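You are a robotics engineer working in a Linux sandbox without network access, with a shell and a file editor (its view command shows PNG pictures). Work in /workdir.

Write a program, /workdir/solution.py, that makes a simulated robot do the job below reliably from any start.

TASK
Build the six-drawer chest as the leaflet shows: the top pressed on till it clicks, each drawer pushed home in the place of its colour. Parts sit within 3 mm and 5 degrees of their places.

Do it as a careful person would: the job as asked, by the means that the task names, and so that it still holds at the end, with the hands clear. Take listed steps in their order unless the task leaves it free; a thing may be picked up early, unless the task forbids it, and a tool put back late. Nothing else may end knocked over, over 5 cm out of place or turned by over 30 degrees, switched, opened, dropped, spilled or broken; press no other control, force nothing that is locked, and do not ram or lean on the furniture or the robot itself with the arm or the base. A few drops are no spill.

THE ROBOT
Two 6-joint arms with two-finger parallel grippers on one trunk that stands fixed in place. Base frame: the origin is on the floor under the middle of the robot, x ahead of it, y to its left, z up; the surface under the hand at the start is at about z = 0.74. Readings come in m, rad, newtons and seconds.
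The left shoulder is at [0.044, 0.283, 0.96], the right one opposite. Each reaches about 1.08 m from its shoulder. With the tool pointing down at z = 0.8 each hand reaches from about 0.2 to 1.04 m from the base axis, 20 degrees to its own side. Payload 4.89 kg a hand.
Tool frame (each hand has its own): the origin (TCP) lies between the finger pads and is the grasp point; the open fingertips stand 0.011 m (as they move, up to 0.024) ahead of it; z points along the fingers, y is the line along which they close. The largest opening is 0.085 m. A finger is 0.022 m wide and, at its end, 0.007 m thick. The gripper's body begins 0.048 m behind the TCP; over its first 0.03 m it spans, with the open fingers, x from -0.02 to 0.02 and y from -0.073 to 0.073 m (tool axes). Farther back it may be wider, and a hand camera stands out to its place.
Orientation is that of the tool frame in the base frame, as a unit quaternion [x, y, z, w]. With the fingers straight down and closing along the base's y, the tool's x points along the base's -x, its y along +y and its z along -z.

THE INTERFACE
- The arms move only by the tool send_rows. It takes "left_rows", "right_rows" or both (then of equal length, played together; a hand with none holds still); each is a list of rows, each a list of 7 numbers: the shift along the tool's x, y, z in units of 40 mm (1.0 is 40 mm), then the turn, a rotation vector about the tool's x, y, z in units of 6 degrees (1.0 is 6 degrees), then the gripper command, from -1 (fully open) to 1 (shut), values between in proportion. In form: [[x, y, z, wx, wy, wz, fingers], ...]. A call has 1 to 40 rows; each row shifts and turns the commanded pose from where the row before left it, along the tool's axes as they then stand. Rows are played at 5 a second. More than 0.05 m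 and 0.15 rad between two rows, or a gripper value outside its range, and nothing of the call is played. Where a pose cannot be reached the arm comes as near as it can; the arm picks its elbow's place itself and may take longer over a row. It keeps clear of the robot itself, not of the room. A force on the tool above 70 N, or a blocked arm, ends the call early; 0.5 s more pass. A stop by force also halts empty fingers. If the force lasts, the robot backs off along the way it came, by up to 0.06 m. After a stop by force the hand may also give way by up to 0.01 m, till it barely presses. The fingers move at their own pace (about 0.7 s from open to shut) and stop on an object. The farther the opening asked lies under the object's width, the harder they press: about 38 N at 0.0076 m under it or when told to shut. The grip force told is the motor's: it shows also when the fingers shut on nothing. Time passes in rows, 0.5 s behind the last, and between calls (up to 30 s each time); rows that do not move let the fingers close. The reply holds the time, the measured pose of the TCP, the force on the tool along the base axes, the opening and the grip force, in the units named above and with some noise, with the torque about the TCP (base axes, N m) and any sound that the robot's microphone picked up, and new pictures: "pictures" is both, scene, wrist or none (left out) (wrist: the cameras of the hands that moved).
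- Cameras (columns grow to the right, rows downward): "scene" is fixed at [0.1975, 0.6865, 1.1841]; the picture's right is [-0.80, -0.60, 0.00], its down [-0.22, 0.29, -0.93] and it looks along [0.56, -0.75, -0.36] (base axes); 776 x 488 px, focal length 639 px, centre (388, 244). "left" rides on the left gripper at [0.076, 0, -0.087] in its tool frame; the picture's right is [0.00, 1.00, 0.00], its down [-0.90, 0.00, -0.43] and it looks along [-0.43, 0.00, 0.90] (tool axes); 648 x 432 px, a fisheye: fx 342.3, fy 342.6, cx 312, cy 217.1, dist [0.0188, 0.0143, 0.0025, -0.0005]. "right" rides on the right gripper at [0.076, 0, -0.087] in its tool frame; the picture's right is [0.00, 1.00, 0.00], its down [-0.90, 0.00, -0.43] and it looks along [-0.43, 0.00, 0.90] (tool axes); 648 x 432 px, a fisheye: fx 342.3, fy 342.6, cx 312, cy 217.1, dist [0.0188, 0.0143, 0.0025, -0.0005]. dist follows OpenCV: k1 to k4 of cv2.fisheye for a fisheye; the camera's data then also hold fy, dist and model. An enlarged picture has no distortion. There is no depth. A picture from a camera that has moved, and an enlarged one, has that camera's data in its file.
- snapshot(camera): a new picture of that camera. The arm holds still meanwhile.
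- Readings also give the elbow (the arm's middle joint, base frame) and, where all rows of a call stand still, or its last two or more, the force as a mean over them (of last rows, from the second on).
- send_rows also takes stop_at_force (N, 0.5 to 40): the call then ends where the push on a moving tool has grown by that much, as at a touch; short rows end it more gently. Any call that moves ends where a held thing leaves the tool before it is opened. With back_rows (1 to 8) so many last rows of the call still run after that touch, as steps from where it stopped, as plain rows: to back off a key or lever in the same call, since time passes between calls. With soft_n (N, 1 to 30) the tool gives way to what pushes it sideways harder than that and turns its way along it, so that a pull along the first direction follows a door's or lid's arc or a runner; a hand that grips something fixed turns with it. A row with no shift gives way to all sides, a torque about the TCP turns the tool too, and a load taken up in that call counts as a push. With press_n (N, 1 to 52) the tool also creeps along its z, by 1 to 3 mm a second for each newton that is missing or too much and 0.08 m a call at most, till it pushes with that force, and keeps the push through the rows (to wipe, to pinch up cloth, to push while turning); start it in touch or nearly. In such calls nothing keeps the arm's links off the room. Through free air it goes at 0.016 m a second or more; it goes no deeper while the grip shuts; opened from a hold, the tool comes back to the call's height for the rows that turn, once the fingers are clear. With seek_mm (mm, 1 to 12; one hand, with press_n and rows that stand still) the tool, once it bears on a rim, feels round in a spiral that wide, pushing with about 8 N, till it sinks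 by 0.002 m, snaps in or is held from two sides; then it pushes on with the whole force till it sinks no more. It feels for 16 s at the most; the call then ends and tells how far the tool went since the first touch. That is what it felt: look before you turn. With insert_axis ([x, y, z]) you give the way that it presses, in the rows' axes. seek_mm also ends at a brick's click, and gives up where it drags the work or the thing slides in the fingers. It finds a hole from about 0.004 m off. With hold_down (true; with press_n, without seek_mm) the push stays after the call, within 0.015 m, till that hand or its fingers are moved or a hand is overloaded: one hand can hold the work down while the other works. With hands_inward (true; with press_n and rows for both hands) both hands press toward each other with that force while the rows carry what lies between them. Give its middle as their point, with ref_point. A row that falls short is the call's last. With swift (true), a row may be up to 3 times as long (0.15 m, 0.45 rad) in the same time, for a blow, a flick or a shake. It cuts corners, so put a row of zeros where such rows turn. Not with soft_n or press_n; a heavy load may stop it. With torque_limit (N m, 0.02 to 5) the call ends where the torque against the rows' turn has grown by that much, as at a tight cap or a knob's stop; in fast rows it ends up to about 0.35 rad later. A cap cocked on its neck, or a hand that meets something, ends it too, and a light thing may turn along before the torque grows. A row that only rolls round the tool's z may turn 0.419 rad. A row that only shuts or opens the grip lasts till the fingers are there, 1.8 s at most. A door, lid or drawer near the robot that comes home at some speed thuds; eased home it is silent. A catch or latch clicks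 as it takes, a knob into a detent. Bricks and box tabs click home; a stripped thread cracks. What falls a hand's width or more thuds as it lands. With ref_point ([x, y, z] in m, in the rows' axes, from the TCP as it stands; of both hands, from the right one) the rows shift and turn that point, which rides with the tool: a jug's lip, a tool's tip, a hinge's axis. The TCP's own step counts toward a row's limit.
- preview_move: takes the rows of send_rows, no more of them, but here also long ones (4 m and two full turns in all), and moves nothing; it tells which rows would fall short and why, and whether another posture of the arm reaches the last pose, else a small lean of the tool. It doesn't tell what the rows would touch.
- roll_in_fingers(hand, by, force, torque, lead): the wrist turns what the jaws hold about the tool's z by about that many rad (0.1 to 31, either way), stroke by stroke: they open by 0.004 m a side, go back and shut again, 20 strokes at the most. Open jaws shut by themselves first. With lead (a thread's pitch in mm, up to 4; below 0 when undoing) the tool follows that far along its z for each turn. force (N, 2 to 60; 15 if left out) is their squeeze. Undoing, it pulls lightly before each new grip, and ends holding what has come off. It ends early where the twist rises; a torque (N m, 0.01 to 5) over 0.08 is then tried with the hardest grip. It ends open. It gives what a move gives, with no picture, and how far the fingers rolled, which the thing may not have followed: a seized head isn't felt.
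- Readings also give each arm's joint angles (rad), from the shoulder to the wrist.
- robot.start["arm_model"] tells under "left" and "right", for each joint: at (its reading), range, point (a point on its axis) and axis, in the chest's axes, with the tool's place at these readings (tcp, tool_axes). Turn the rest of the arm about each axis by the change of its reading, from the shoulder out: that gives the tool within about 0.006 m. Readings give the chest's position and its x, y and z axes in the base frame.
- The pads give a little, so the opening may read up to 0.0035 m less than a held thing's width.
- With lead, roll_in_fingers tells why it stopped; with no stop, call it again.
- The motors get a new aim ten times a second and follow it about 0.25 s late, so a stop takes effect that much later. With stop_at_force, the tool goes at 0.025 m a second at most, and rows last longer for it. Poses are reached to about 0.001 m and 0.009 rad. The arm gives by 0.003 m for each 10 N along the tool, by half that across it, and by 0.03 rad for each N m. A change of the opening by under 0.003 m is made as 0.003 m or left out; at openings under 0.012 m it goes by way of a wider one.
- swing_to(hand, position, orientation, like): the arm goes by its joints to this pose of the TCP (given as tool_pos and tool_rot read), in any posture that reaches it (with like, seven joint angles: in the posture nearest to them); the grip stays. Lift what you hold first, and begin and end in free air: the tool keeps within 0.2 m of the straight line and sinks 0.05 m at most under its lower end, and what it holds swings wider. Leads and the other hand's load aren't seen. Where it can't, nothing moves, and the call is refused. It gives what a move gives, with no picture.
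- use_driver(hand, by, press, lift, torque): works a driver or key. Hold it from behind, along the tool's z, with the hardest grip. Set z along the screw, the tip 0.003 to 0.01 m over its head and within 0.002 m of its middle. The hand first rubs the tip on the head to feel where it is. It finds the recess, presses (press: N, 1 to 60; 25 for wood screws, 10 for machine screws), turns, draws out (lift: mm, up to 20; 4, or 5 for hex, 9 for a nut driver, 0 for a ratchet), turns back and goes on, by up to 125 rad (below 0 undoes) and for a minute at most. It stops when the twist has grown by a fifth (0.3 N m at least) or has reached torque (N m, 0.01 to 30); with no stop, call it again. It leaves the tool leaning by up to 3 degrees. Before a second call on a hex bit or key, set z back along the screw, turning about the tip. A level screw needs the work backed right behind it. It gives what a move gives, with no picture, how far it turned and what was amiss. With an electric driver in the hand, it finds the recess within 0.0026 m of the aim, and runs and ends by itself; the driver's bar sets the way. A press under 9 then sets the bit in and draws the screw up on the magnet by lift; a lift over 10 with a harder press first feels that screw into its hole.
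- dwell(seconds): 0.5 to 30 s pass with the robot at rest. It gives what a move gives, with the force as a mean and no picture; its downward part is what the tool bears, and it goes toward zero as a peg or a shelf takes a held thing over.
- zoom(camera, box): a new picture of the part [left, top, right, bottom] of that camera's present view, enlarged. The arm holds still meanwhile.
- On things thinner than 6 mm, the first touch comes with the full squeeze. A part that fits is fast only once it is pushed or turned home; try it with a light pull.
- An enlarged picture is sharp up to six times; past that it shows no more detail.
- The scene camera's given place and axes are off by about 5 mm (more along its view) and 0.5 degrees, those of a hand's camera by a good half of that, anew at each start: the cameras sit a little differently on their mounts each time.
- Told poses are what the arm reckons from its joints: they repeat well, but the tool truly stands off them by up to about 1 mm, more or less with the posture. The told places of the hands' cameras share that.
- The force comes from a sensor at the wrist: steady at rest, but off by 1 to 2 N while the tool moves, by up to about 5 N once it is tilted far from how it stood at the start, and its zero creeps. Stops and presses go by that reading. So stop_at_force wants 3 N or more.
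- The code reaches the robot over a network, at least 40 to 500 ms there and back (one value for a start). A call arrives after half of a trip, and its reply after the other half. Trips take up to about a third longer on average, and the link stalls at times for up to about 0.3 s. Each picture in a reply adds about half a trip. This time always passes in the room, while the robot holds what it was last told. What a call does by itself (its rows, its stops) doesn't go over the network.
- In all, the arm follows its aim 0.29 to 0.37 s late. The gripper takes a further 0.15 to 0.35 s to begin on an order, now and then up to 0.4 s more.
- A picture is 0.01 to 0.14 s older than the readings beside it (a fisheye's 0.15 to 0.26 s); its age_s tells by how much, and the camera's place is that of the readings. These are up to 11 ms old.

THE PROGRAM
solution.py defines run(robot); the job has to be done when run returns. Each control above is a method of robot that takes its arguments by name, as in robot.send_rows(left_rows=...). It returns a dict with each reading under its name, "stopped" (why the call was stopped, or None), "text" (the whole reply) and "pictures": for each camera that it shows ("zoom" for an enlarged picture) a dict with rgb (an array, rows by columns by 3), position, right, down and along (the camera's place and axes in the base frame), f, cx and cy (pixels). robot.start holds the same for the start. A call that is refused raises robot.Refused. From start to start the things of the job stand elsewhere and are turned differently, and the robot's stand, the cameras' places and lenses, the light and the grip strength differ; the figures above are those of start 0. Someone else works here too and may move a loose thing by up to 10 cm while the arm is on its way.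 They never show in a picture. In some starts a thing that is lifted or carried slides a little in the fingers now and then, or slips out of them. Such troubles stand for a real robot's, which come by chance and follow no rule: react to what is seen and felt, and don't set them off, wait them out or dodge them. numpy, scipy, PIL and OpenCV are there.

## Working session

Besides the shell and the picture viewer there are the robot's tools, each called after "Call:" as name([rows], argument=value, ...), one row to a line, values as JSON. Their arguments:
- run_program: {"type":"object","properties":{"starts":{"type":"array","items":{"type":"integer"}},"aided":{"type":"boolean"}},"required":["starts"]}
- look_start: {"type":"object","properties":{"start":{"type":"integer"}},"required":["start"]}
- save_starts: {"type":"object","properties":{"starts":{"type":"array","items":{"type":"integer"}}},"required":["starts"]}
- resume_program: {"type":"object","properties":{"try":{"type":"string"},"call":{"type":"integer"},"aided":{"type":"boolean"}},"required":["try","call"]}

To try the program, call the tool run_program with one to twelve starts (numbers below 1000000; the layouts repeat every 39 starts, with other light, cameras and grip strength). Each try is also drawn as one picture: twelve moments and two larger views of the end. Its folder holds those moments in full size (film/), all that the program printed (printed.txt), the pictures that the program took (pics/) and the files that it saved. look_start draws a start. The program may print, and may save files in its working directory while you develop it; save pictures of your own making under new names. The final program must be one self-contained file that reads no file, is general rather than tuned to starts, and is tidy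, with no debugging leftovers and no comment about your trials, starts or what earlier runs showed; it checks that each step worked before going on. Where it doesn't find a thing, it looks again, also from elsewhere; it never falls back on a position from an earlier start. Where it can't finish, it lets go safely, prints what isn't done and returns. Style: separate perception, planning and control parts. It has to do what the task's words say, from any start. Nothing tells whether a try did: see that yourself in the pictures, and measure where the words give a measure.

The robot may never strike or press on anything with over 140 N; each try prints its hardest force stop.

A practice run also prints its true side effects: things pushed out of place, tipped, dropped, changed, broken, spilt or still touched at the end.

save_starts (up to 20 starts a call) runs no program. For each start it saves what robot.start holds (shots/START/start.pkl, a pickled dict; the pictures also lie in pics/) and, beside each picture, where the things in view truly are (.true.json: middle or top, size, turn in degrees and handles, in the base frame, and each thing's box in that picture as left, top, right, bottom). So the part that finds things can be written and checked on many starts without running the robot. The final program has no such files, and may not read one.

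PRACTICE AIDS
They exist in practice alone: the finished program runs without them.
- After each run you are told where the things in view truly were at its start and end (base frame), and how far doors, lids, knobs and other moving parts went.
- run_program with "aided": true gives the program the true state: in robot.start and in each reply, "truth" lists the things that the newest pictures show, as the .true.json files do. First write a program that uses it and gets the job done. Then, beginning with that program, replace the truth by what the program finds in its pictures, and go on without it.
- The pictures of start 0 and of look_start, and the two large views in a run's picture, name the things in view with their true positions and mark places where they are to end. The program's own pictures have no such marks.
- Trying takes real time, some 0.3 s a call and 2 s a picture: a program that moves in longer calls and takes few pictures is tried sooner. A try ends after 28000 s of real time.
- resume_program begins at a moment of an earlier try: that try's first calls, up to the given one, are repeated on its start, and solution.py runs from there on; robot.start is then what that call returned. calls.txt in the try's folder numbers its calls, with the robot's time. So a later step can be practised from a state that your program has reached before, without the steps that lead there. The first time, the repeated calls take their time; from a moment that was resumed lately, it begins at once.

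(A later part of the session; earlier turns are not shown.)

```bash
cd /workdir && cat src/p5_job.py; cat runs/036_start18/log.txt | cut -c1-220 | grep -v "^ *reply\|^\[" | head -120
```

```text
# ======================================================================================
# The job
# ======================================================================================

class Cell:
    """Both arms and the scene: safe travel, and looking at things."""

    def __init__(self, robot):
        self.robot = robot
        self.arms = {hand: Arm(robot, hand) for hand in ("left", "right")}
        self.left, self.right = self.arms.values()
        self.scene = Scene()

    @property
    def clicks(self):
        return self.left.clicks + self.right.clicks

    def other(self, arm):
        return self.right if arm is self.left else self.left

    def clearance_for(self, arm):
        """A function that tells how clear the arm and its load would be at a tool pose."""
        obstacles = Boxes.joined([self.scene.obstacles(arm.held), self.scene.walls])
        neighbour = self.other(arm).boxes()

        def clearance(tool):
            load = [arm.held.shape.hull.at(tool @ arm.in_hand)] if arm.held else []
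            moving = Boxes.joined([arm.boxes(tool), *load])
            return min(moving.clearance(obstacles), moving.clearance(neighbour) - 12)
        return clearance

    def route(self, arm, goal):
        return plan_route(arm.reach, arm.aim, goal, self.clearance_for(arm))

    def travel(self, arm, goal):
        corners = self.route(arm, goal)
        if corners is None and not self.other(arm).held:
            self.park(self.other(arm))
            corners = self.route(arm, goal)
        if corners is None:
            raise Trouble(f"the {arm.hand} arm has no free way to {goal[:3, 3].round()}")
        arm.move(*corners)

    def home(self, arm):
        """Where an arm waits: out of the other's way, and the right one clear of the window."""
        middle = self.scene.frame.pose[1, 3] if self.scene.frame else 0
        return tool_pose((470, middle + (500 if arm is self.left else -280), 1120), 0, 0)

    def park(self, arm):
        home = self.home(arm)
        if np.linalg.norm(offset(arm.tool, home)[0]) > 10:
            corners = self.route(arm, home)
            if corners is None:
                raise Trouble(f"the {arm.hand} arm has no free way back")
            arm.move(*corners)

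    def look(self, arm, points):
        blockers = Boxes.joined(gripper_boxes(each.opening).at(each.tool) for each in self.arms.values())
        return arm.camera.look(arm.tool, points, blockers)

    def viewpoints(self, arm, target, distances, yaw, pitch):
        """The poses from which the arm can view the target, the near ones in the given direction first."""
        clearance = self.clearance_for(arm)
        choices = sorted(itertools.product(spread(90, 15), range(0, 60, 10), distances),
                         key=lambda each: np.hypot((each[0] - yaw) / 2, each[1] - pitch) + each[2] / 4)
        tools = (viewing_pose(target, *choice) for choice in choices)
        return (tool for tool in tools if arm.reach.spare(tool) > 10 and clearance(tool) > 15)

    def go_to_view(self, arm, target, distance, yaw=0, pitch=10):
        for tool in itertools.islice(self.viewpoints(arm, target, distance + np.array([0, 45, 90]), yaw, pitch), 10):
            corners = self.route(arm, tool)
            if corners:
                return arm.move(*corners)
        raise Trouble(f"the {arm.hand} camera finds no place to view {np.round(target)} from")

    def view_region(self, arm, middle, half_size, yaw=0, pitch=10):
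        """A picture of a level rectangle."""
        self.go_to_view(arm, middle, 430, yaw, pitch)
        return self.look(arm, middle + grid((-1, 1), (-1, 1), (0,)) * (*half_size, 0))

    def views_around(self, arm, middle, points, count, distances):
        """Pictures of the points from up to count sides that differ as much as they can."""
        self.park(self.other(arm))
        tools = most_different(list(self.viewpoints(arm, middle, distances, 0, 0)), count)
        views = []
        for tool in sorted(tools, key=lambda each: arm.side * heading(each @ turn(y=180))):
            corners = self.route(arm, tool)
            if corners:
                arm.move(*corners)
                views.append(self.look(arm, points))
        return views

    def nearer_arm(self, point):
        return self.left if point[1] > 0 else self.right


class Survey:
    """Finds the frame, calibrates the cameras on it, finds the parts and reads the leaflet."""

    def __init__(self, cell):
        self.cell, self.scene = cell, cell.scene

    def run(self):
        for _ in range(3):
            try:
                self.find_frame()
                self.calibrate()
                self.read_leaflet()
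                self.find_parts()
                break
            except Trouble as trouble:
                print(f"The survey: {trouble}")
        else:
            raise Trouble("the survey did not succeed")
        self.scene.note_homes()

    def find_frame(self):
        cell = self.cell
        for y, yaw in ((-80, 0), (160, 0), (-260, 0), (-80, 30), (160, -30)):
            middle = np.array([820, y, self.scene.board_height])
            arm = cell.nearer_arm(middle)
            cell.park(cell.other(arm))
            view = cell.view_region(arm, middle + (0, 0, 50), (160, 200), yaw)
            poses = level_poses(FRAME, [view], middle, (160, 200), spread(20, 5))
            found = find(FRAME, [view], poses, 1, arm_error=(3, 0.3))
            if found:
                self.scene.frame = found[0]
                return
        raise Trouble("the chest's frame is not to be seen")

    def calibrate(self):
        """Views the frame from several sides, which tells both its place and the cameras' mounting.

        The pictures tell its height least well, so that is felt, and they are fitted once more.
        """
        def fit(height_spread):
            freedom = {frame: ((6, 6, height_spread, FIXED, FIXED, 2), (0, 0, 0))}
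            refine(views, [frame], freedom, (4, 4, *COARSE_TO_FINE, 0.12), arm_error=(0.3, 0.03), mount_error=(6, 0.4))
            debug_print("frame", describe(frame.pose), [round(support(frame, [view]), 2) for view in views])  # DBG
            debug_print("mounts", [describe(arm.camera.mount_error) for arm in cell.arms.values()])  # DBG
            if any(len(each) < 3 or support(frame, each) < FOUND for each in by_arm):
                raise Trouble("the pictures of the frame do not agree")

        cell, frame = self.cell, self.scene.frame
        middle, corners = transform(frame.pose, (0, 0, 65)), frame.hull.corners()
        by_arm = [cell.views_around(arm, middle, corners, 4, (360, 440)) for arm in (cell.right, cell.left)]
        views = [*by_arm[0], *by_arm[1]]
        fit(6)
        touch = frame.pose @ touching_down((FRONT + 6, 0, POST_TOP), 0, 40)
        able = [arm for arm in (cell.left, cell.right) if arm.reach.spare(shift(z=150) @ touch) > 0]
        frame.pose = shift(z=np.mean([self.feel_height(arm, touch) for arm in able or [cell.right]])) @ frame.pose
        fit(FIXED)
        self.scene.datum = frame.pose

    def feel_height(self, arm, touch):
        """Touches a post of the frame from above; gives how much higher it is than it was thought to be."""
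        cell = self.cell
        cell.park(cell.other(arm))
        arm.set_opening(0)
        cell.travel(arm, shift(z=150) @ touch)
        arm.move(shift(z=12) @ touch, step=30)
        met = arm.feel(shift(z=-8) @ touch, force=3, step=1)
        higher = arm.tool[2, 3] - touch[2, 3] + Arm.GIVE
        arm.move(shift(z=150) @ touch)
        arm.set_opening(FULL_OPENING)
        debug_print("felt", arm.hand, met, round(higher, 2), arm.force)  # DBG
        if not met:
            raise Trouble("the frame's post is not felt where it is seen")
        return higher

    def read_leaflet(self):
        """Reads the drawers' colours from two places, which also tells where the leaflet stands."""
        cell, frame = self.cell, self.scene.frame
        readings, sightlines = [], []
        for y, yaw in ((-250, 0), (-250, -30), (-400, 0), (-100, 0), (-250, 30), (100, 0), (300, 0), (300, 30)):
            middle = transform(frame.pose, (150, y, 40))
            arm = cell.nearer_arm(middle)
            cell.park(cell.other(arm))
            cell.go_to_view(arm, middle, 330, yaw, 30)
            wide = cell.look(arm, middle + np.array([(0, -170, -40), (0, 170, 60)]))
            glimpse = read_leaflet(wide, least_fill=0.1)
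            if not glimpse:
                continue
            spot = wide.pose[:3, 3] + 330 * wide.ray(glimpse[1])
            close = cell.look(arm, spot + np.array([(0, -55, 0), (0, 55, 0)]))
            reading = read_leaflet(close, least_fill=0.3)
            if reading:
                readings.append(reading[0])
                sightlines.append((close.pose[:3, 3], close.ray(reading[1])))
                if readings.count(reading[0]) == 2:
                    drawing = triangulate(sightlines)
                    self.scene.colours = reading[0]
                    self.scene.leaflet = LEAFLET.at(pose(drawing))
                    debug_print("leaflet", reading[0], drawing.round())  # DBG
                    return
        raise Trouble("the leaflet's drawing of the finished chest cannot be read")

    def find_parts(self):
        """Looks all over the board, and from other sides as long as a loose part is missing.

        A part that a fallen one hides is taken to be still under it; it is looked at again before it is gripped.
        """
        cell, scene = self.cell, self.scene
        remembered, scene.parts = scene.loose(), scene.built_in()
        scene.surveyed = False
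        views = []
        for sweep, (yaw, x) in enumerate(((0, -80), (0, 90), (35, -40), (-35, -120), (-35, 90))):
            for y in (-380, -220, -40, 180, 340)[::-1 if sweep % 2 else 1]:
                middle = transform(scene.frame.pose, (x, y, 20))
                arm = cell.nearer_arm(middle)
                cell.park(cell.other(arm))
                views.append(cell.view_region(arm, middle, (170, 170), yaw))
            del views[5:-15]
            self.find_resting(views[-5:], remembered)
            while sweep and scene.missing() and self.find_fallen(views):
                self.find_resting(views[:5], remembered)
                for part in remembered:
                    if part.shape in scene.missing() and scene.covers(part):
                        scene.parts.append(part)
            if not scene.missing():
                break
        else:
            print("Not seen:", ", ".join(shape.name for shape in scene.missing()))
        scene.surveyed = True

    def find_resting(self, views, remembered):
        """Adds the missing parts that are where they were, or that rest level on the board or on their stands."""
        scene = self.scene
        for shape in KIT:
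            likely = [part.pose for part in remembered if part.shape is shape and stands_free(part, scene.bodies)]
            middle = transform(scene.frame.pose, (-70, 0, RISER_HEIGHT if shape is SHELF else 0))
            racks_known = remembered and shape in (UPRIGHT, BACK)
            for yaws in (spread(180, 5)[:-1],) if shape is DRAWER else (spread(15, 5), spread(90, 5)[:-1]):
                count = scene.missing().count(shape)
                if count:
                    poses = level_poses(shape, [] if racks_known else views, middle, (220, 520), yaws, scene.bodies)
                    found = find(shape, views, poses, count, scene.bodies, likely)
                    scene.parts, likely = scene.parts + found, []
                    debug_print("found", [(each.name, describe(inverse(scene.frame.pose) @ each.pose)) for each in found])  # DBG

    def find_fallen(self, views):
        """Adds one missing part that lies anyhow, after a look at it from all sides; tells whether there was one."""
        cell, scene = self.cell, self.scene
        corners = space_corners(views)
        for boxes, margin in ((scene.leaflet, 20), (Boxes.joined(body.hull for body in scene.bodies), 2)):
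            corners = corners[boxes.distances(corners[:, :3, 3]) > margin]
        candidates = [each for shape in KIT if shape in scene.missing()
                      for each in fallen_candidates(shape, views, corners, scene.bodies) if scene.has_room_for(each[1])]
        for _, part in sorted(candidates, key=lambda each: -each[0])[:2]:
            points = (part.hull.corners()[:, None] + 12 * CORNER_SIGNS).reshape(-1, 3)
            close = [view for arm in cell.arms.values()
                     for view in cell.views_around(arm, part.centre, points, 3, (360, 440, 520))]
            views += close
            rating = right_way_up(part, close, scene.bodies)
            debug_print("fallen", part.name, round(rating, 2), describe(inverse(scene.frame.pose) @ part.pose), len(close))  # DBG
            debug_draw("fallen " + part.name, close, [part], scene.bodies)  # DBG
            if rating >= FOUND_FALLEN and scene.has_room_for(part):
                scene.parts.append(part)
                return True
        return False
```

```bash
cd /workdir && cat dev/lg.sh; grep -n "gauge\|part in frame\|threaded\|settled\|TROUBLE\|scoop\|hold out" runs/036_start18/log.txt | cut -c1-200 | head -70
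```

```text
# lg.sh RUN [from-pattern]: the log without the calls
grep -v "^\[ *[0-9]*\]     #\|CHECKPOINT\|eases\|candidate\|part in frame\|leaflet cluster\|settled\|marks\|^\[ *[0-9]*\] found\|fits \[[0-9.]*\]" /workdir/runs/$1/log.txt | sed 's/ frame (.*//; s/^\[ *[0-9]*\] //' | cut -c1-150
10:[ 818] TROUBLE the back sheet is no longer where it was
482:[1422]   scoop left (617.66 71.93 783.90 | 140.13 0.18 41.18) 21.560125294510446
494:[1461]   gauge back sheet 0.96 moved (-0.00 -0.03 -0.00 | -0.10 0.00 0.03) frame (816.76 -120.51 751.58 | 0.00 -0.00 0.14)
495:[1461]         part in frame (-61.94 162.27 131.77 | 89.53 50.32 -49.06)
496:[1461]   hold out [('left', '(-91.16 -0.07 82.50 | 90.01 89.90 89.98)', np.float64(3.000000000000026)), ('right', '(33.00 0.00 120.00 | 180.00 50.00 -0.00)', 3)] (645.38 24.26 903.73 | -0.05 18.99
501:[1479]   gauge back sheet 0.98 moved (0.70 0.72 -0.83 | 0.28 0.04 -0.12) frame (817.28 -120.43 751.95 | 0.00 -0.00 -0.03)
502:[1479]         part in frame (-170.52 144.20 149.67 | 0.22 19.12 -65.23)
503:[1479]   hold out [('left', '(-91.92 -0.58 83.27 | -76.93 89.82 -76.83)', np.float64(3.000000000000026)), ('right', '(33.00 0.00 120.00 | 180.00 50.00 -0.00)', 3)] (645.80 24.03 854.04 | -0.24 18.
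517:[1522]   gauge back sheet 0.87 moved (0.05 -0.23 0.06 | -0.02 -0.12 0.36) frame (817.28 -120.33 752.21 | 0.00 -0.00 -0.01)
518:[1522]         part in frame (55.21 0.37 150.74 | 0.10 1.55 -89.78)
521:[1535]   gauge back sheet 0.83 moved (-2.86 -1.52 1.17 | -0.20 0.31 1.05) frame (817.93 -120.16 752.34 | 0.00 -0.00 0.06)
522:[1535]         part in frame (52.73 3.17 137.46 | -0.07 1.85 -88.79)
530:[1552]   settled after 7 [[0.17, -0.04, -0.13], [0.17, -0.17, 0.11]]
532:[1557]   threaded False [[-75.51, 0.22, 0.07], [75.44, -0.01, -3.85]] [-1.1 -0.9 -1.1]
535:[1566]   gauge back sheet 0.83 moved (-1.64 0.02 -0.09 | 0.04 1.03 0.02) frame (817.54 -120.12 752.20 | 0.00 -0.00 0.06)
536:[1566]         part in frame (54.95 0.73 137.00 | -0.03 1.80 -90.22)
539:[1579]   gauge back sheet 0.82 moved (-0.15 0.05 -0.07 | 0.02 0.08 -0.09) frame (817.55 -120.06 752.10 | 0.00 -0.00 0.07)
540:[1579]         part in frame (55.26 -0.06 136.38 | 0.26 1.37 -89.72)
546:[1591]   settled after 5 [[0.38, 0.05, -0.42], [0.38, 0.17, 0.02]]
548:[1596]   threaded False [[-75.85, 0.16, 0.1], [75.09, -0.0, -4.19]] [-0.6 -1.4 -2.5]
551:[1606]   gauge back sheet 0.82 moved (-2.23 0.24 0.29 | 0.10 1.14 -0.07) frame (817.68 -120.00 752.16 | 0.00 -0.00 0.11)
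552:[1606]         part in frame (54.81 0.63 137.32 | 0.06 1.57 -90.07)
555:[1618]   gauge back sheet 0.82 moved (-0.20 -0.10 0.32 | 0.02 0.01 0.03) frame (817.65 -120.12 752.08 | 0.00 -0.00 0.09)
556:[1618]         part in frame (54.84 0.75 136.03 | 0.08 1.58 -90.01)
564:[1636]   settled after 7 [[-0.04, 0.24, 0.28], [-0.04, 0.0, -0.48]]
566:[1638]   threaded False [[-76.62, 0.71, 3.52], [74.32, 0.28, -0.65]] [-0.6 -1.5 -3.1]
569:[1650]   gauge back sheet 0.79 moved (0.01 -0.23 -0.27 | -0.08 -0.06 0.09) frame (817.61 -120.16 752.06 | 0.00 -0.00 0.10)
570:[1650]         part in frame (55.03 1.16 138.20 | -0.03 1.56 -90.01)
573:[1667]   gauge back sheet 0.8 moved (-0.16 -0.18 -0.18 | -0.09 0.08 -0.07) frame (817.41 -119.86 751.94 | 0.00 -0.00 0.10)
574:[1667]         part in frame (54.71 -0.11 135.94 | 0.15 1.20 -90.04)
584:[1690]   settled after 9 [[0.48, 0.31, -0.17], [0.48, -0.18, -0.22]]
586:[1696]   threaded False [[-74.36, 0.06, -0.99], [76.61, -0.54, -3.87]] [-0.3 -1.1 -0.9]
589:[1708]   gauge back sheet 0.77 moved (-2.96 0.52 1.16 | 0.34 1.32 0.12) frame (817.81 -120.14 752.11 | 0.00 -0.00 0.08)
590:[1708]         part in frame (53.72 -0.20 138.02 | 0.16 1.69 -90.03)
593:[1724]   gauge back sheet 0.75 moved (0.33 -0.09 0.20 | -0.00 -0.01 0.02) frame (817.72 -120.28 752.31 | 0.00 -0.00 0.07)
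594:[1724]         part in frame (55.83 1.52 136.20 | 0.16 1.68 -89.99)
602:[1742]   settled after 7 [[-0.52, -0.08, 0.8], [-0.53, 0.21, 0.14]]
604:[1745]   threaded False [[-76.73, 0.74, 4.78], [74.22, 1.23, 0.93]] [ 0.2 -1.1 -0.9]
607:[1754]   gauge back sheet 0.78 moved (0.19 -0.28 -0.13 | -0.13 -0.07 0.04) frame (817.67 -120.29 752.21 | 0.00 -0.00 0.06)
608:[1754]         part in frame (55.44 1.32 137.50 | -0.01 1.51 -89.84)
611:[1768]   gauge back sheet 0.76 moved (0.10 0.23 -0.20 | 0.11 -0.02 -0.00) frame (817.66 -120.07 752.09 | 0.00 -0.00 0.12)
612:[1768]         part in frame (54.41 0.06 135.72 | 0.05 1.34 -90.40)
623:[1791]   settled after 10 [[0.48, 0.32, -0.15], [0.48, 0.68, 0.01]]
625:[1793]   threaded False [[-76.75, -0.72, 3.68], [74.19, -0.32, -0.51]] [-0.1 -0.7 -2.5]
628:[1804]   gauge back sheet 0.75 moved (-0.25 0.02 0.03 | 0.06 -0.05 0.02) frame (817.73 -120.06 752.07 | 0.00 -0.00 0.11)
629:[1804]         part in frame (54.20 1.04 138.72 | 0.24 1.36 -89.90)
630:[1805] TROUBLE the back sheet does not go into its grooves
631:[1805]   hold out [('right', '(35.64 0.92 120.69 | 179.90 46.69 -1.59)', 3), ('left', '(-45.00 0.00 120.00 | 180.00 45.00 180.00)', 3)] (656.60 -0.69 849.74 | -0.79 -0.48 -89.64)
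636:[1829]   gauge back sheet 0.81 moved (1.20 -0.81 -0.15 | -0.50 0.61 -0.21) frame (817.29 -120.23 752.32 | 0.00 -0.00 0.00)
637:[1829]         part in frame (-161.18 118.10 97.90 | -1.57 -0.23 -89.89)
638:[1829]   hold out [('right', '(33.16 0.80 121.21 | -179.36 46.10 -0.84)', 3), ('left', '(-45.00 0.00 120.00 | 180.00 45.00 180.00)', 3)] (655.96 -0.24 850.00 | -0.93 -0.16 -89.51)
651:[1867]   gauge back sheet 0.84 moved (0.00 -0.85 0.00 | -0.34 -0.00 -0.11) frame (817.10 -120.14 752.08 | 0.00 -0.00 0.05)
652:[1867]         part in frame (14.16 360.21 25.30 | -1.16 -0.38 0.00)
654:[1870]   settled after 1 [[0.17, -0.22, -0.24], [-0.24, -0.23, 0.6]]
714:[1940]   gauge back sheet 0.92 moved (0.00 -0.21 0.00 | -0.14 -0.00 0.01) frame (817.10 -120.14 752.08 | 0.00 -0.00 0.05)
715:[1940]         part in frame (15.25 359.72 55.17 | -1.33 0.12 -0.16)
716:[1940]   hold out [('left', '(-45.10 -0.06 120.28 | 179.81 45.04 179.85)', 3), ('right', '(33.00 0.00 120.00 | 180.00 50.00 -0.00)', 3)] (656.94 -2.71 849.79 | -0.11 -1.89 -90.05)
721:[1960]   gauge back sheet 0.9 moved (-1.51 1.15 0.05 | 0.27 0.09 0.04) frame (817.17 -120.26 751.76 | 0.00 -0.00 0.02)
722:[1960]         part in frame (-158.63 119.42 98.03 | 0.28 -1.70 -89.91)
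723:[1960]   hold out [('left', '(-43.76 -0.61 120.17 | -179.81 45.13 -179.92)', 3), ('right', '(33.00 0.00 120.00 | 180.00 50.00 -0.00)', 3)] (657.25 -2.65 849.47 | 0.05 -1.84 -90.05)
737:[2008]   gauge back sheet 0.88 moved (0.58 -0.15 -0.00 | -0.02 -0.31 0.23) frame (817.20 -120.17 752.11 | 0.00 -0.00 -0.01)
738:[2008]         part in frame (55.14 -0.20 150.02 | 0.28 1.11 -89.89)
741:[2023]   gauge back sheet 0.83 moved (0.15 -0.15 0.52 | -0.22 0.34 -0.25) frame (816.94 -120.07 752.10 | 0.00 -0.00 -0.02)
742:[2023]         part in frame (54.46 0.80 136.37 | -0.24 1.81 -90.00)
748:[2042]   settled after 5 [[-0.19, 0.03, 0.11], [-0.19, 0.04, 0.26]]
750:[2052]   threaded True [[-75.5, 0.21, -19.47], [75.5, 0.22, -19.09]] [ 0.49 -1.9  -2.14]
```

View /workdir/runs/036_start18/d016_gauge_back_sheet.jpg

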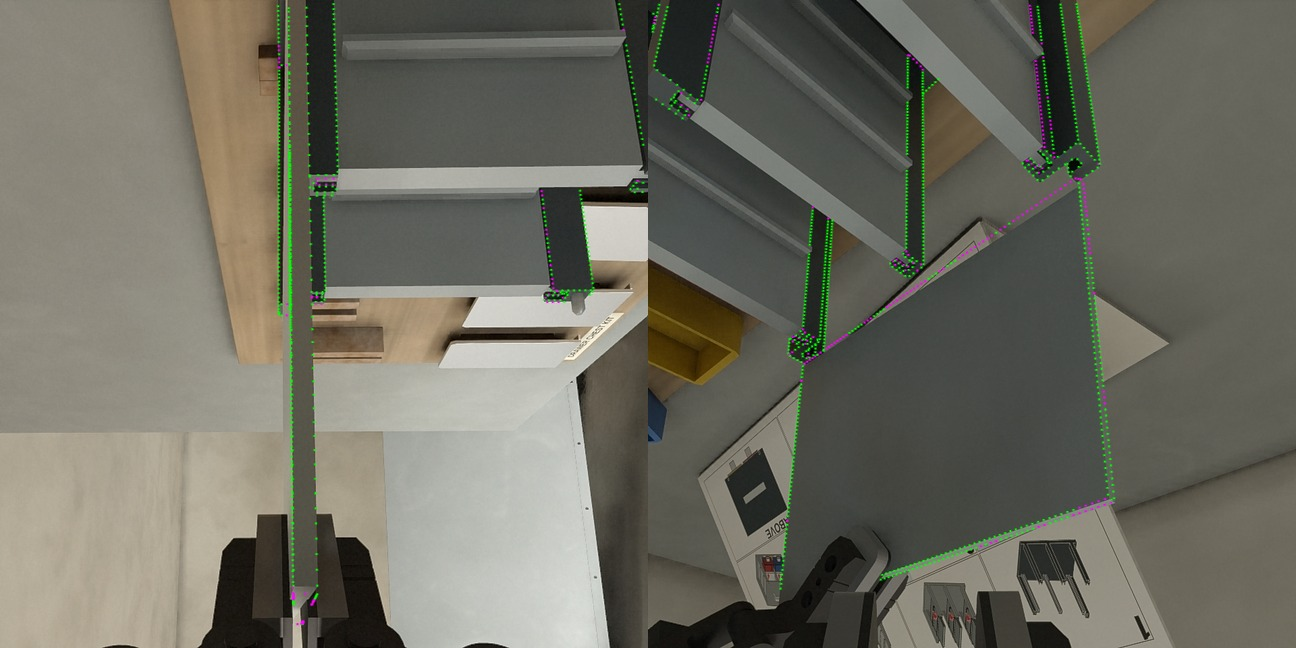

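```bash
cd /workdir && ls runs/036_start18/pics | wc -l; ls runs/036_start18/pics | tail -60 | tr '\n' ' '; sed -n 515,523p runs/036_start18/log.txt | cut -c1-200; sed -n 735,743p runs/036_start18/log.txt | cut -c1-200; cat src/dbg.py
```

```text
256
603_zoom.json 603_zoom.png 606_zoom.json 606_zoom.png 607_zoom.json 607_zoom.png 619_zoom.json 619_zoom.png 620_zoom.json 620_zoom.png 622_zoom.json 622_zoom.png 623_zoom.json 623_zoom.png 633_zoom.json 633_zoom.png 634_zoom.json 634_zoom.png 636_zoom.json 636_zoom.png 637_zoom.json 637_zoom.png 651_zoom.json 651_zoom.png 652_zoom.json 652_zoom.png 656_zoom.json 656_zoom.png 657_zoom.json 657_zoom.png 669_zoom.json 669_zoom.png 676_zoom.json 676_zoom.png 678_zoom.json 678_zoom.png 680_zoom.json 680_zoom.png 684_zoom.json 684_zoom.png 686_zoom.json 686_zoom.png 689_zoom.json 689_zoom.png 694_zoom.json 694_zoom.png 698_zoom.json 698_zoom.png 699_zoom.json 699_zoom.png 711_zoom.json 711_zoom.png 712_zoom.json 712_zoom.png 714_zoom.json 714_zoom.png 715_zoom.json 715_zoom.png 728_zoom.json 728_zoom.png [1512]     #505 t=1315 left [ 787.   -35.  1079.4] err [ 0.5  0.  -1.4] [-0.2  0.4 -0.3] F [-1.9  0.2  1.3] T [-0.04, -0.1, 0.16] gap 16.8 | 
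[1522]     fits [(0.86, 136), (0.87, 137), (0.6, 78), (0.87, 137), (0.61, 81), (0.87, 137), (0.57, 67), (0.6, 84)]
[1522]   gauge back sheet 0.87 moved (0.05 -0.23 0.06 | -0.02 -0.12 0.36) frame (817.28 -120.33 752.21 | 0.00 -0.00 -0.01)
[1522]         part in frame (55.21 0.37 150.74 | 0.10 1.55 -89.78)
[1527]     #508 t=1320 right [ 872.1 -156.7 1008.1] err [ 0.2 -0.6  0.5] [-0.1 -0.2 -0.2] F [-0.4 -1.7 -3. ] T [0.33, -0.08, -0.04] gap 2.9 | 
[1535]     fits [(0.83, 121), (0.83, 122), (0.83, 122), (0.8, 116), (0.83, 122), (0.8, 116), (0.83, 128), (0.83, 120)]
[1535]   gauge back sheet 0.83 moved (-2.86 -1.52 1.17 | -0.20 0.31 1.05) frame (817.93 -120.16 752.34 | 0.00 -0.00 0.06)
[1535]         part in frame (52.73 3.17 137.46 | -0.07 1.85 -88.79)
[1540]     #511 t=1325 right [ 872.8 -157.9 1006.2] err [-0.2  0.2  0.5] [ 0.2 -0.1  0.1] F [-0.1 -1.5 -2.8] T [0.25, -0.03, 0.04] gap 2.9 | 
[2000]     #651 t=1614 left [ 786.5  -34.7 1080.6] err [ 0.1  0.1 -0. ] [-0.1  0.  -0. ] F [-2.1 -0.1  1.7] T [0.03, -0.18, 0.24] gap 31.9 | 
[2008]     fits [(0.88, 128), (0.88, 127), (0.88, 127), (0.6, 73), (0.61, 73), (0.87, 127), (0.87, 125), (0.59, 74)]
[2008]   gauge back sheet 0.88 moved (0.58 -0.15 -0.00 | -0.02 -0.31 0.23) frame (817.20 -120.17 752.11 | 0.00 -0.00 -0.01)
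[2008]         part in frame (55.14 -0.20 150.02 | 0.28 1.11 -89.89)
[2014]     #654 t=1619 right [ 871.7 -155.  1007.9] err [-0.1  0.1  0. ] [-0.2 -0.1 -0.1] F [ 0.5 -1.4 -2.7] T [0.28, 0.01, 0.11] gap 2.9 | 
[2023]     fits [(0.8, 118), (0.8, 118), (0.8, 118), (0.8, 118), (0.8, 118), (0.8, 118), (0.8, 118), (0.63, 75), (0.8, 118), (0.8, 118), (0.8, 118), (0.75, 107), (0.8, 118), (0.55, 65), (0.61, 77), (0
[2023]   gauge back sheet 0.83 moved (0.15 -0.15 0.52 | -0.22 0.34 -0.25) frame (816.94 -120.07 752.10 | 0.00 -0.00 -0.02)
[2023]         part in frame (54.46 0.80 136.37 | -0.24 1.81 -90.00)
[2032]     #657 t=1627 right [ 871.3 -154.1 1006.6] err [-0.  0.  0.] [ 0.1  0.1 -0. ] F [ 0.3 -1.5 -2.8] T [0.28, 0.01, 0.09] gap 2.9 | 
import time as _time, warnings; warnings.filterwarnings("ignore", "Gimbal")
_T0 = _time.time()
def debug_print(*a):
    with open("log.txt", "a") as f: print(f"[{_time.time()-_T0:4.0f}]", *a, file=f)
def describe(m):
    return "(%.2f %.2f %.2f | %.2f %.2f %.2f)" % (*m[:3, 3], *Rotation.from_matrix(m[:3, :3]).as_euler("xyz", degrees=True))
_N = [0]
def overlay(view, bodies, others=()):
    im = ((view.rgb[:, :, ::-1] / 255.) ** 0.8 * 255).astype(np.uint8).copy()
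    for b in bodies:
        s = Sighting(view, b, [*bodies, *others])
        if not len(s.edges): continue
        pts, across, off, st, w = s.measure(0.2)
        ok = ((np.abs(off) < 1.6 * w[:, None]) & (st > 0)).any(1)
        for q, k in zip(view.project(pts)[0], ok):
            cv2.circle(im, tuple(((q - 0.5) * 16).astype(int)), 8, (0, 255, 0) if k else (255, 0, 255), -1, cv2.LINE_AA, 4)
    return im
def debug_draw(tag, views, bodies, others=()):
    _N[0] += 1
    if not views: return
    cv2.imwrite(f"d{_N[0]:03d}_{tag.replace(' ', '_')}.jpg", np.hstack([overlay(v, bodies, others) for v in views]), [cv2.IMWRITE_JPEG_QUALITY, 92])
import pickle as _pickle, base64 as _b64
VERBOSE = [False]
def debug_reply(arm, reply):
    extra = [l for l in reply["text"].split("\n") if not l.startswith(("left_", "right_", "time:", "chest ", "left joints allow", "right joints allow"))]
    extra = [l for l in extra if not l.startswith("stops so far")]
    if any("leant" in l for l in extra): print("LEANT", arm.robot.n, extra)
    if VERBOSE[0] or extra or reply["stopped"]:
        d, a = offset(arm.aim, arm.tool)
        debug_print(f"    #{arm.robot.n} t={reply['time']:.0f}", arm.hand, arm.tool[:3, 3].round(1), "err", (arm.tool[:3, 3] - arm.aim[:3, 3]).round(1), a.round(1), "F", arm.force.round(1), "T", reply[arm.hand + "_ft_torque"], "gap", round(arm.opening, 1), "|", " / ".join(extra)[:400])
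class Counting:
    def __init__(s, robot, n=0):
        s._r = robot; s.n = n; s.start = dict(robot.start); s.Refused = robot.Refused; s.last = robot.start
    def __getattr__(s, name):
        f = getattr(s._r, name)
        def call(*a, **k):
            s.n += 1; s.last = f(*a, **k); return s.last
        return call
SHAPES = lambda: {s.name: s for s in (FRAME, UPRIGHT, BACK, TOP, SHELF, DRAWER)}
def checkpoint(b, tag):
    sc = b.scene; bodies = sc.bodies
    st = dict(n=b.robot.n, tag=tag, bodies=[(x.shape.name, x.pose, x.colour, x.seat) for x in bodies], colours=sc.colours, datum=sc.datum, homes=[(x.shape.name, x.pose, x.colour) for x in sc.homes],
              leaflet=(sc.leaflet.centres, sc.leaflet.axes, sc.leaflet.halves), model=b.robot.start["arm_model"], taken={h: a.taken_from for h, a in b.arms.items()},
              arms={h: (a.aim, a.command, a.camera.mount_error, bodies.index(a.held) if a.held else None, a.in_hand, a.grip and (a.grip.tool, a.grip.width, a.grip.opening, a.grip.outward)) for h, a in b.arms.items()})
    _pickle.dump(st, open(f"state_{b.robot.n:04d}.pkl", "wb"))
    debug_print(f"CHECKPOINT call {b.robot.n} t={b.robot.last.get('time')} {tag}")
def restore(builder, st):
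    b = builder.cell
    bodies = [Body(SHAPES()[n], p, c, s) for n, p, c, s in st["bodies"]]
    sc = b.scene; sc.frame, sc.parts, sc.colours, sc.leaflet, sc.surveyed = bodies[0], bodies[1:], st["colours"], Boxes(*st["leaflet"]), True
    sc.datum = st.get("datum", sc.frame.pose)
    sc.homes = [Body(SHAPES()[n], p, c) for n, p, c in st["homes"]]
    sc.stands = Boxes.joined(Boxes.spanning(STANDS.get(home.shape, [])).at(home.pose) for home in sc.homes)
    for h, (aim, cmd, me, held, inh, grip) in st["arms"].items():
        a = b.arms[h]; a.aim, a.command, a.camera.mount_error, a.in_hand = aim, cmd, me, inh
        a.grip = grip and Grip(*grip)
        a.taken_from = st.get("taken", {}).get(h)
        a.held = bodies[held] if held is not None else None
    for step in leaflet_steps(sc.colours):
        for part in sc.built_in():
            if part.shape is step.shape and np.linalg.norm(part.seat[:3, 3] - step.seat[:3, 3]) < 6:
                part.seat = step.seat; builder.done[step.title] = b.right, part
STATE = None
STOP_AT_TROUBLE = False
def debug_robot(robot):
    r = Counting(robot, STATE["n"] if STATE else 0)
    if STATE: r.start["arm_model"] = STATE["model"]
    return r
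```

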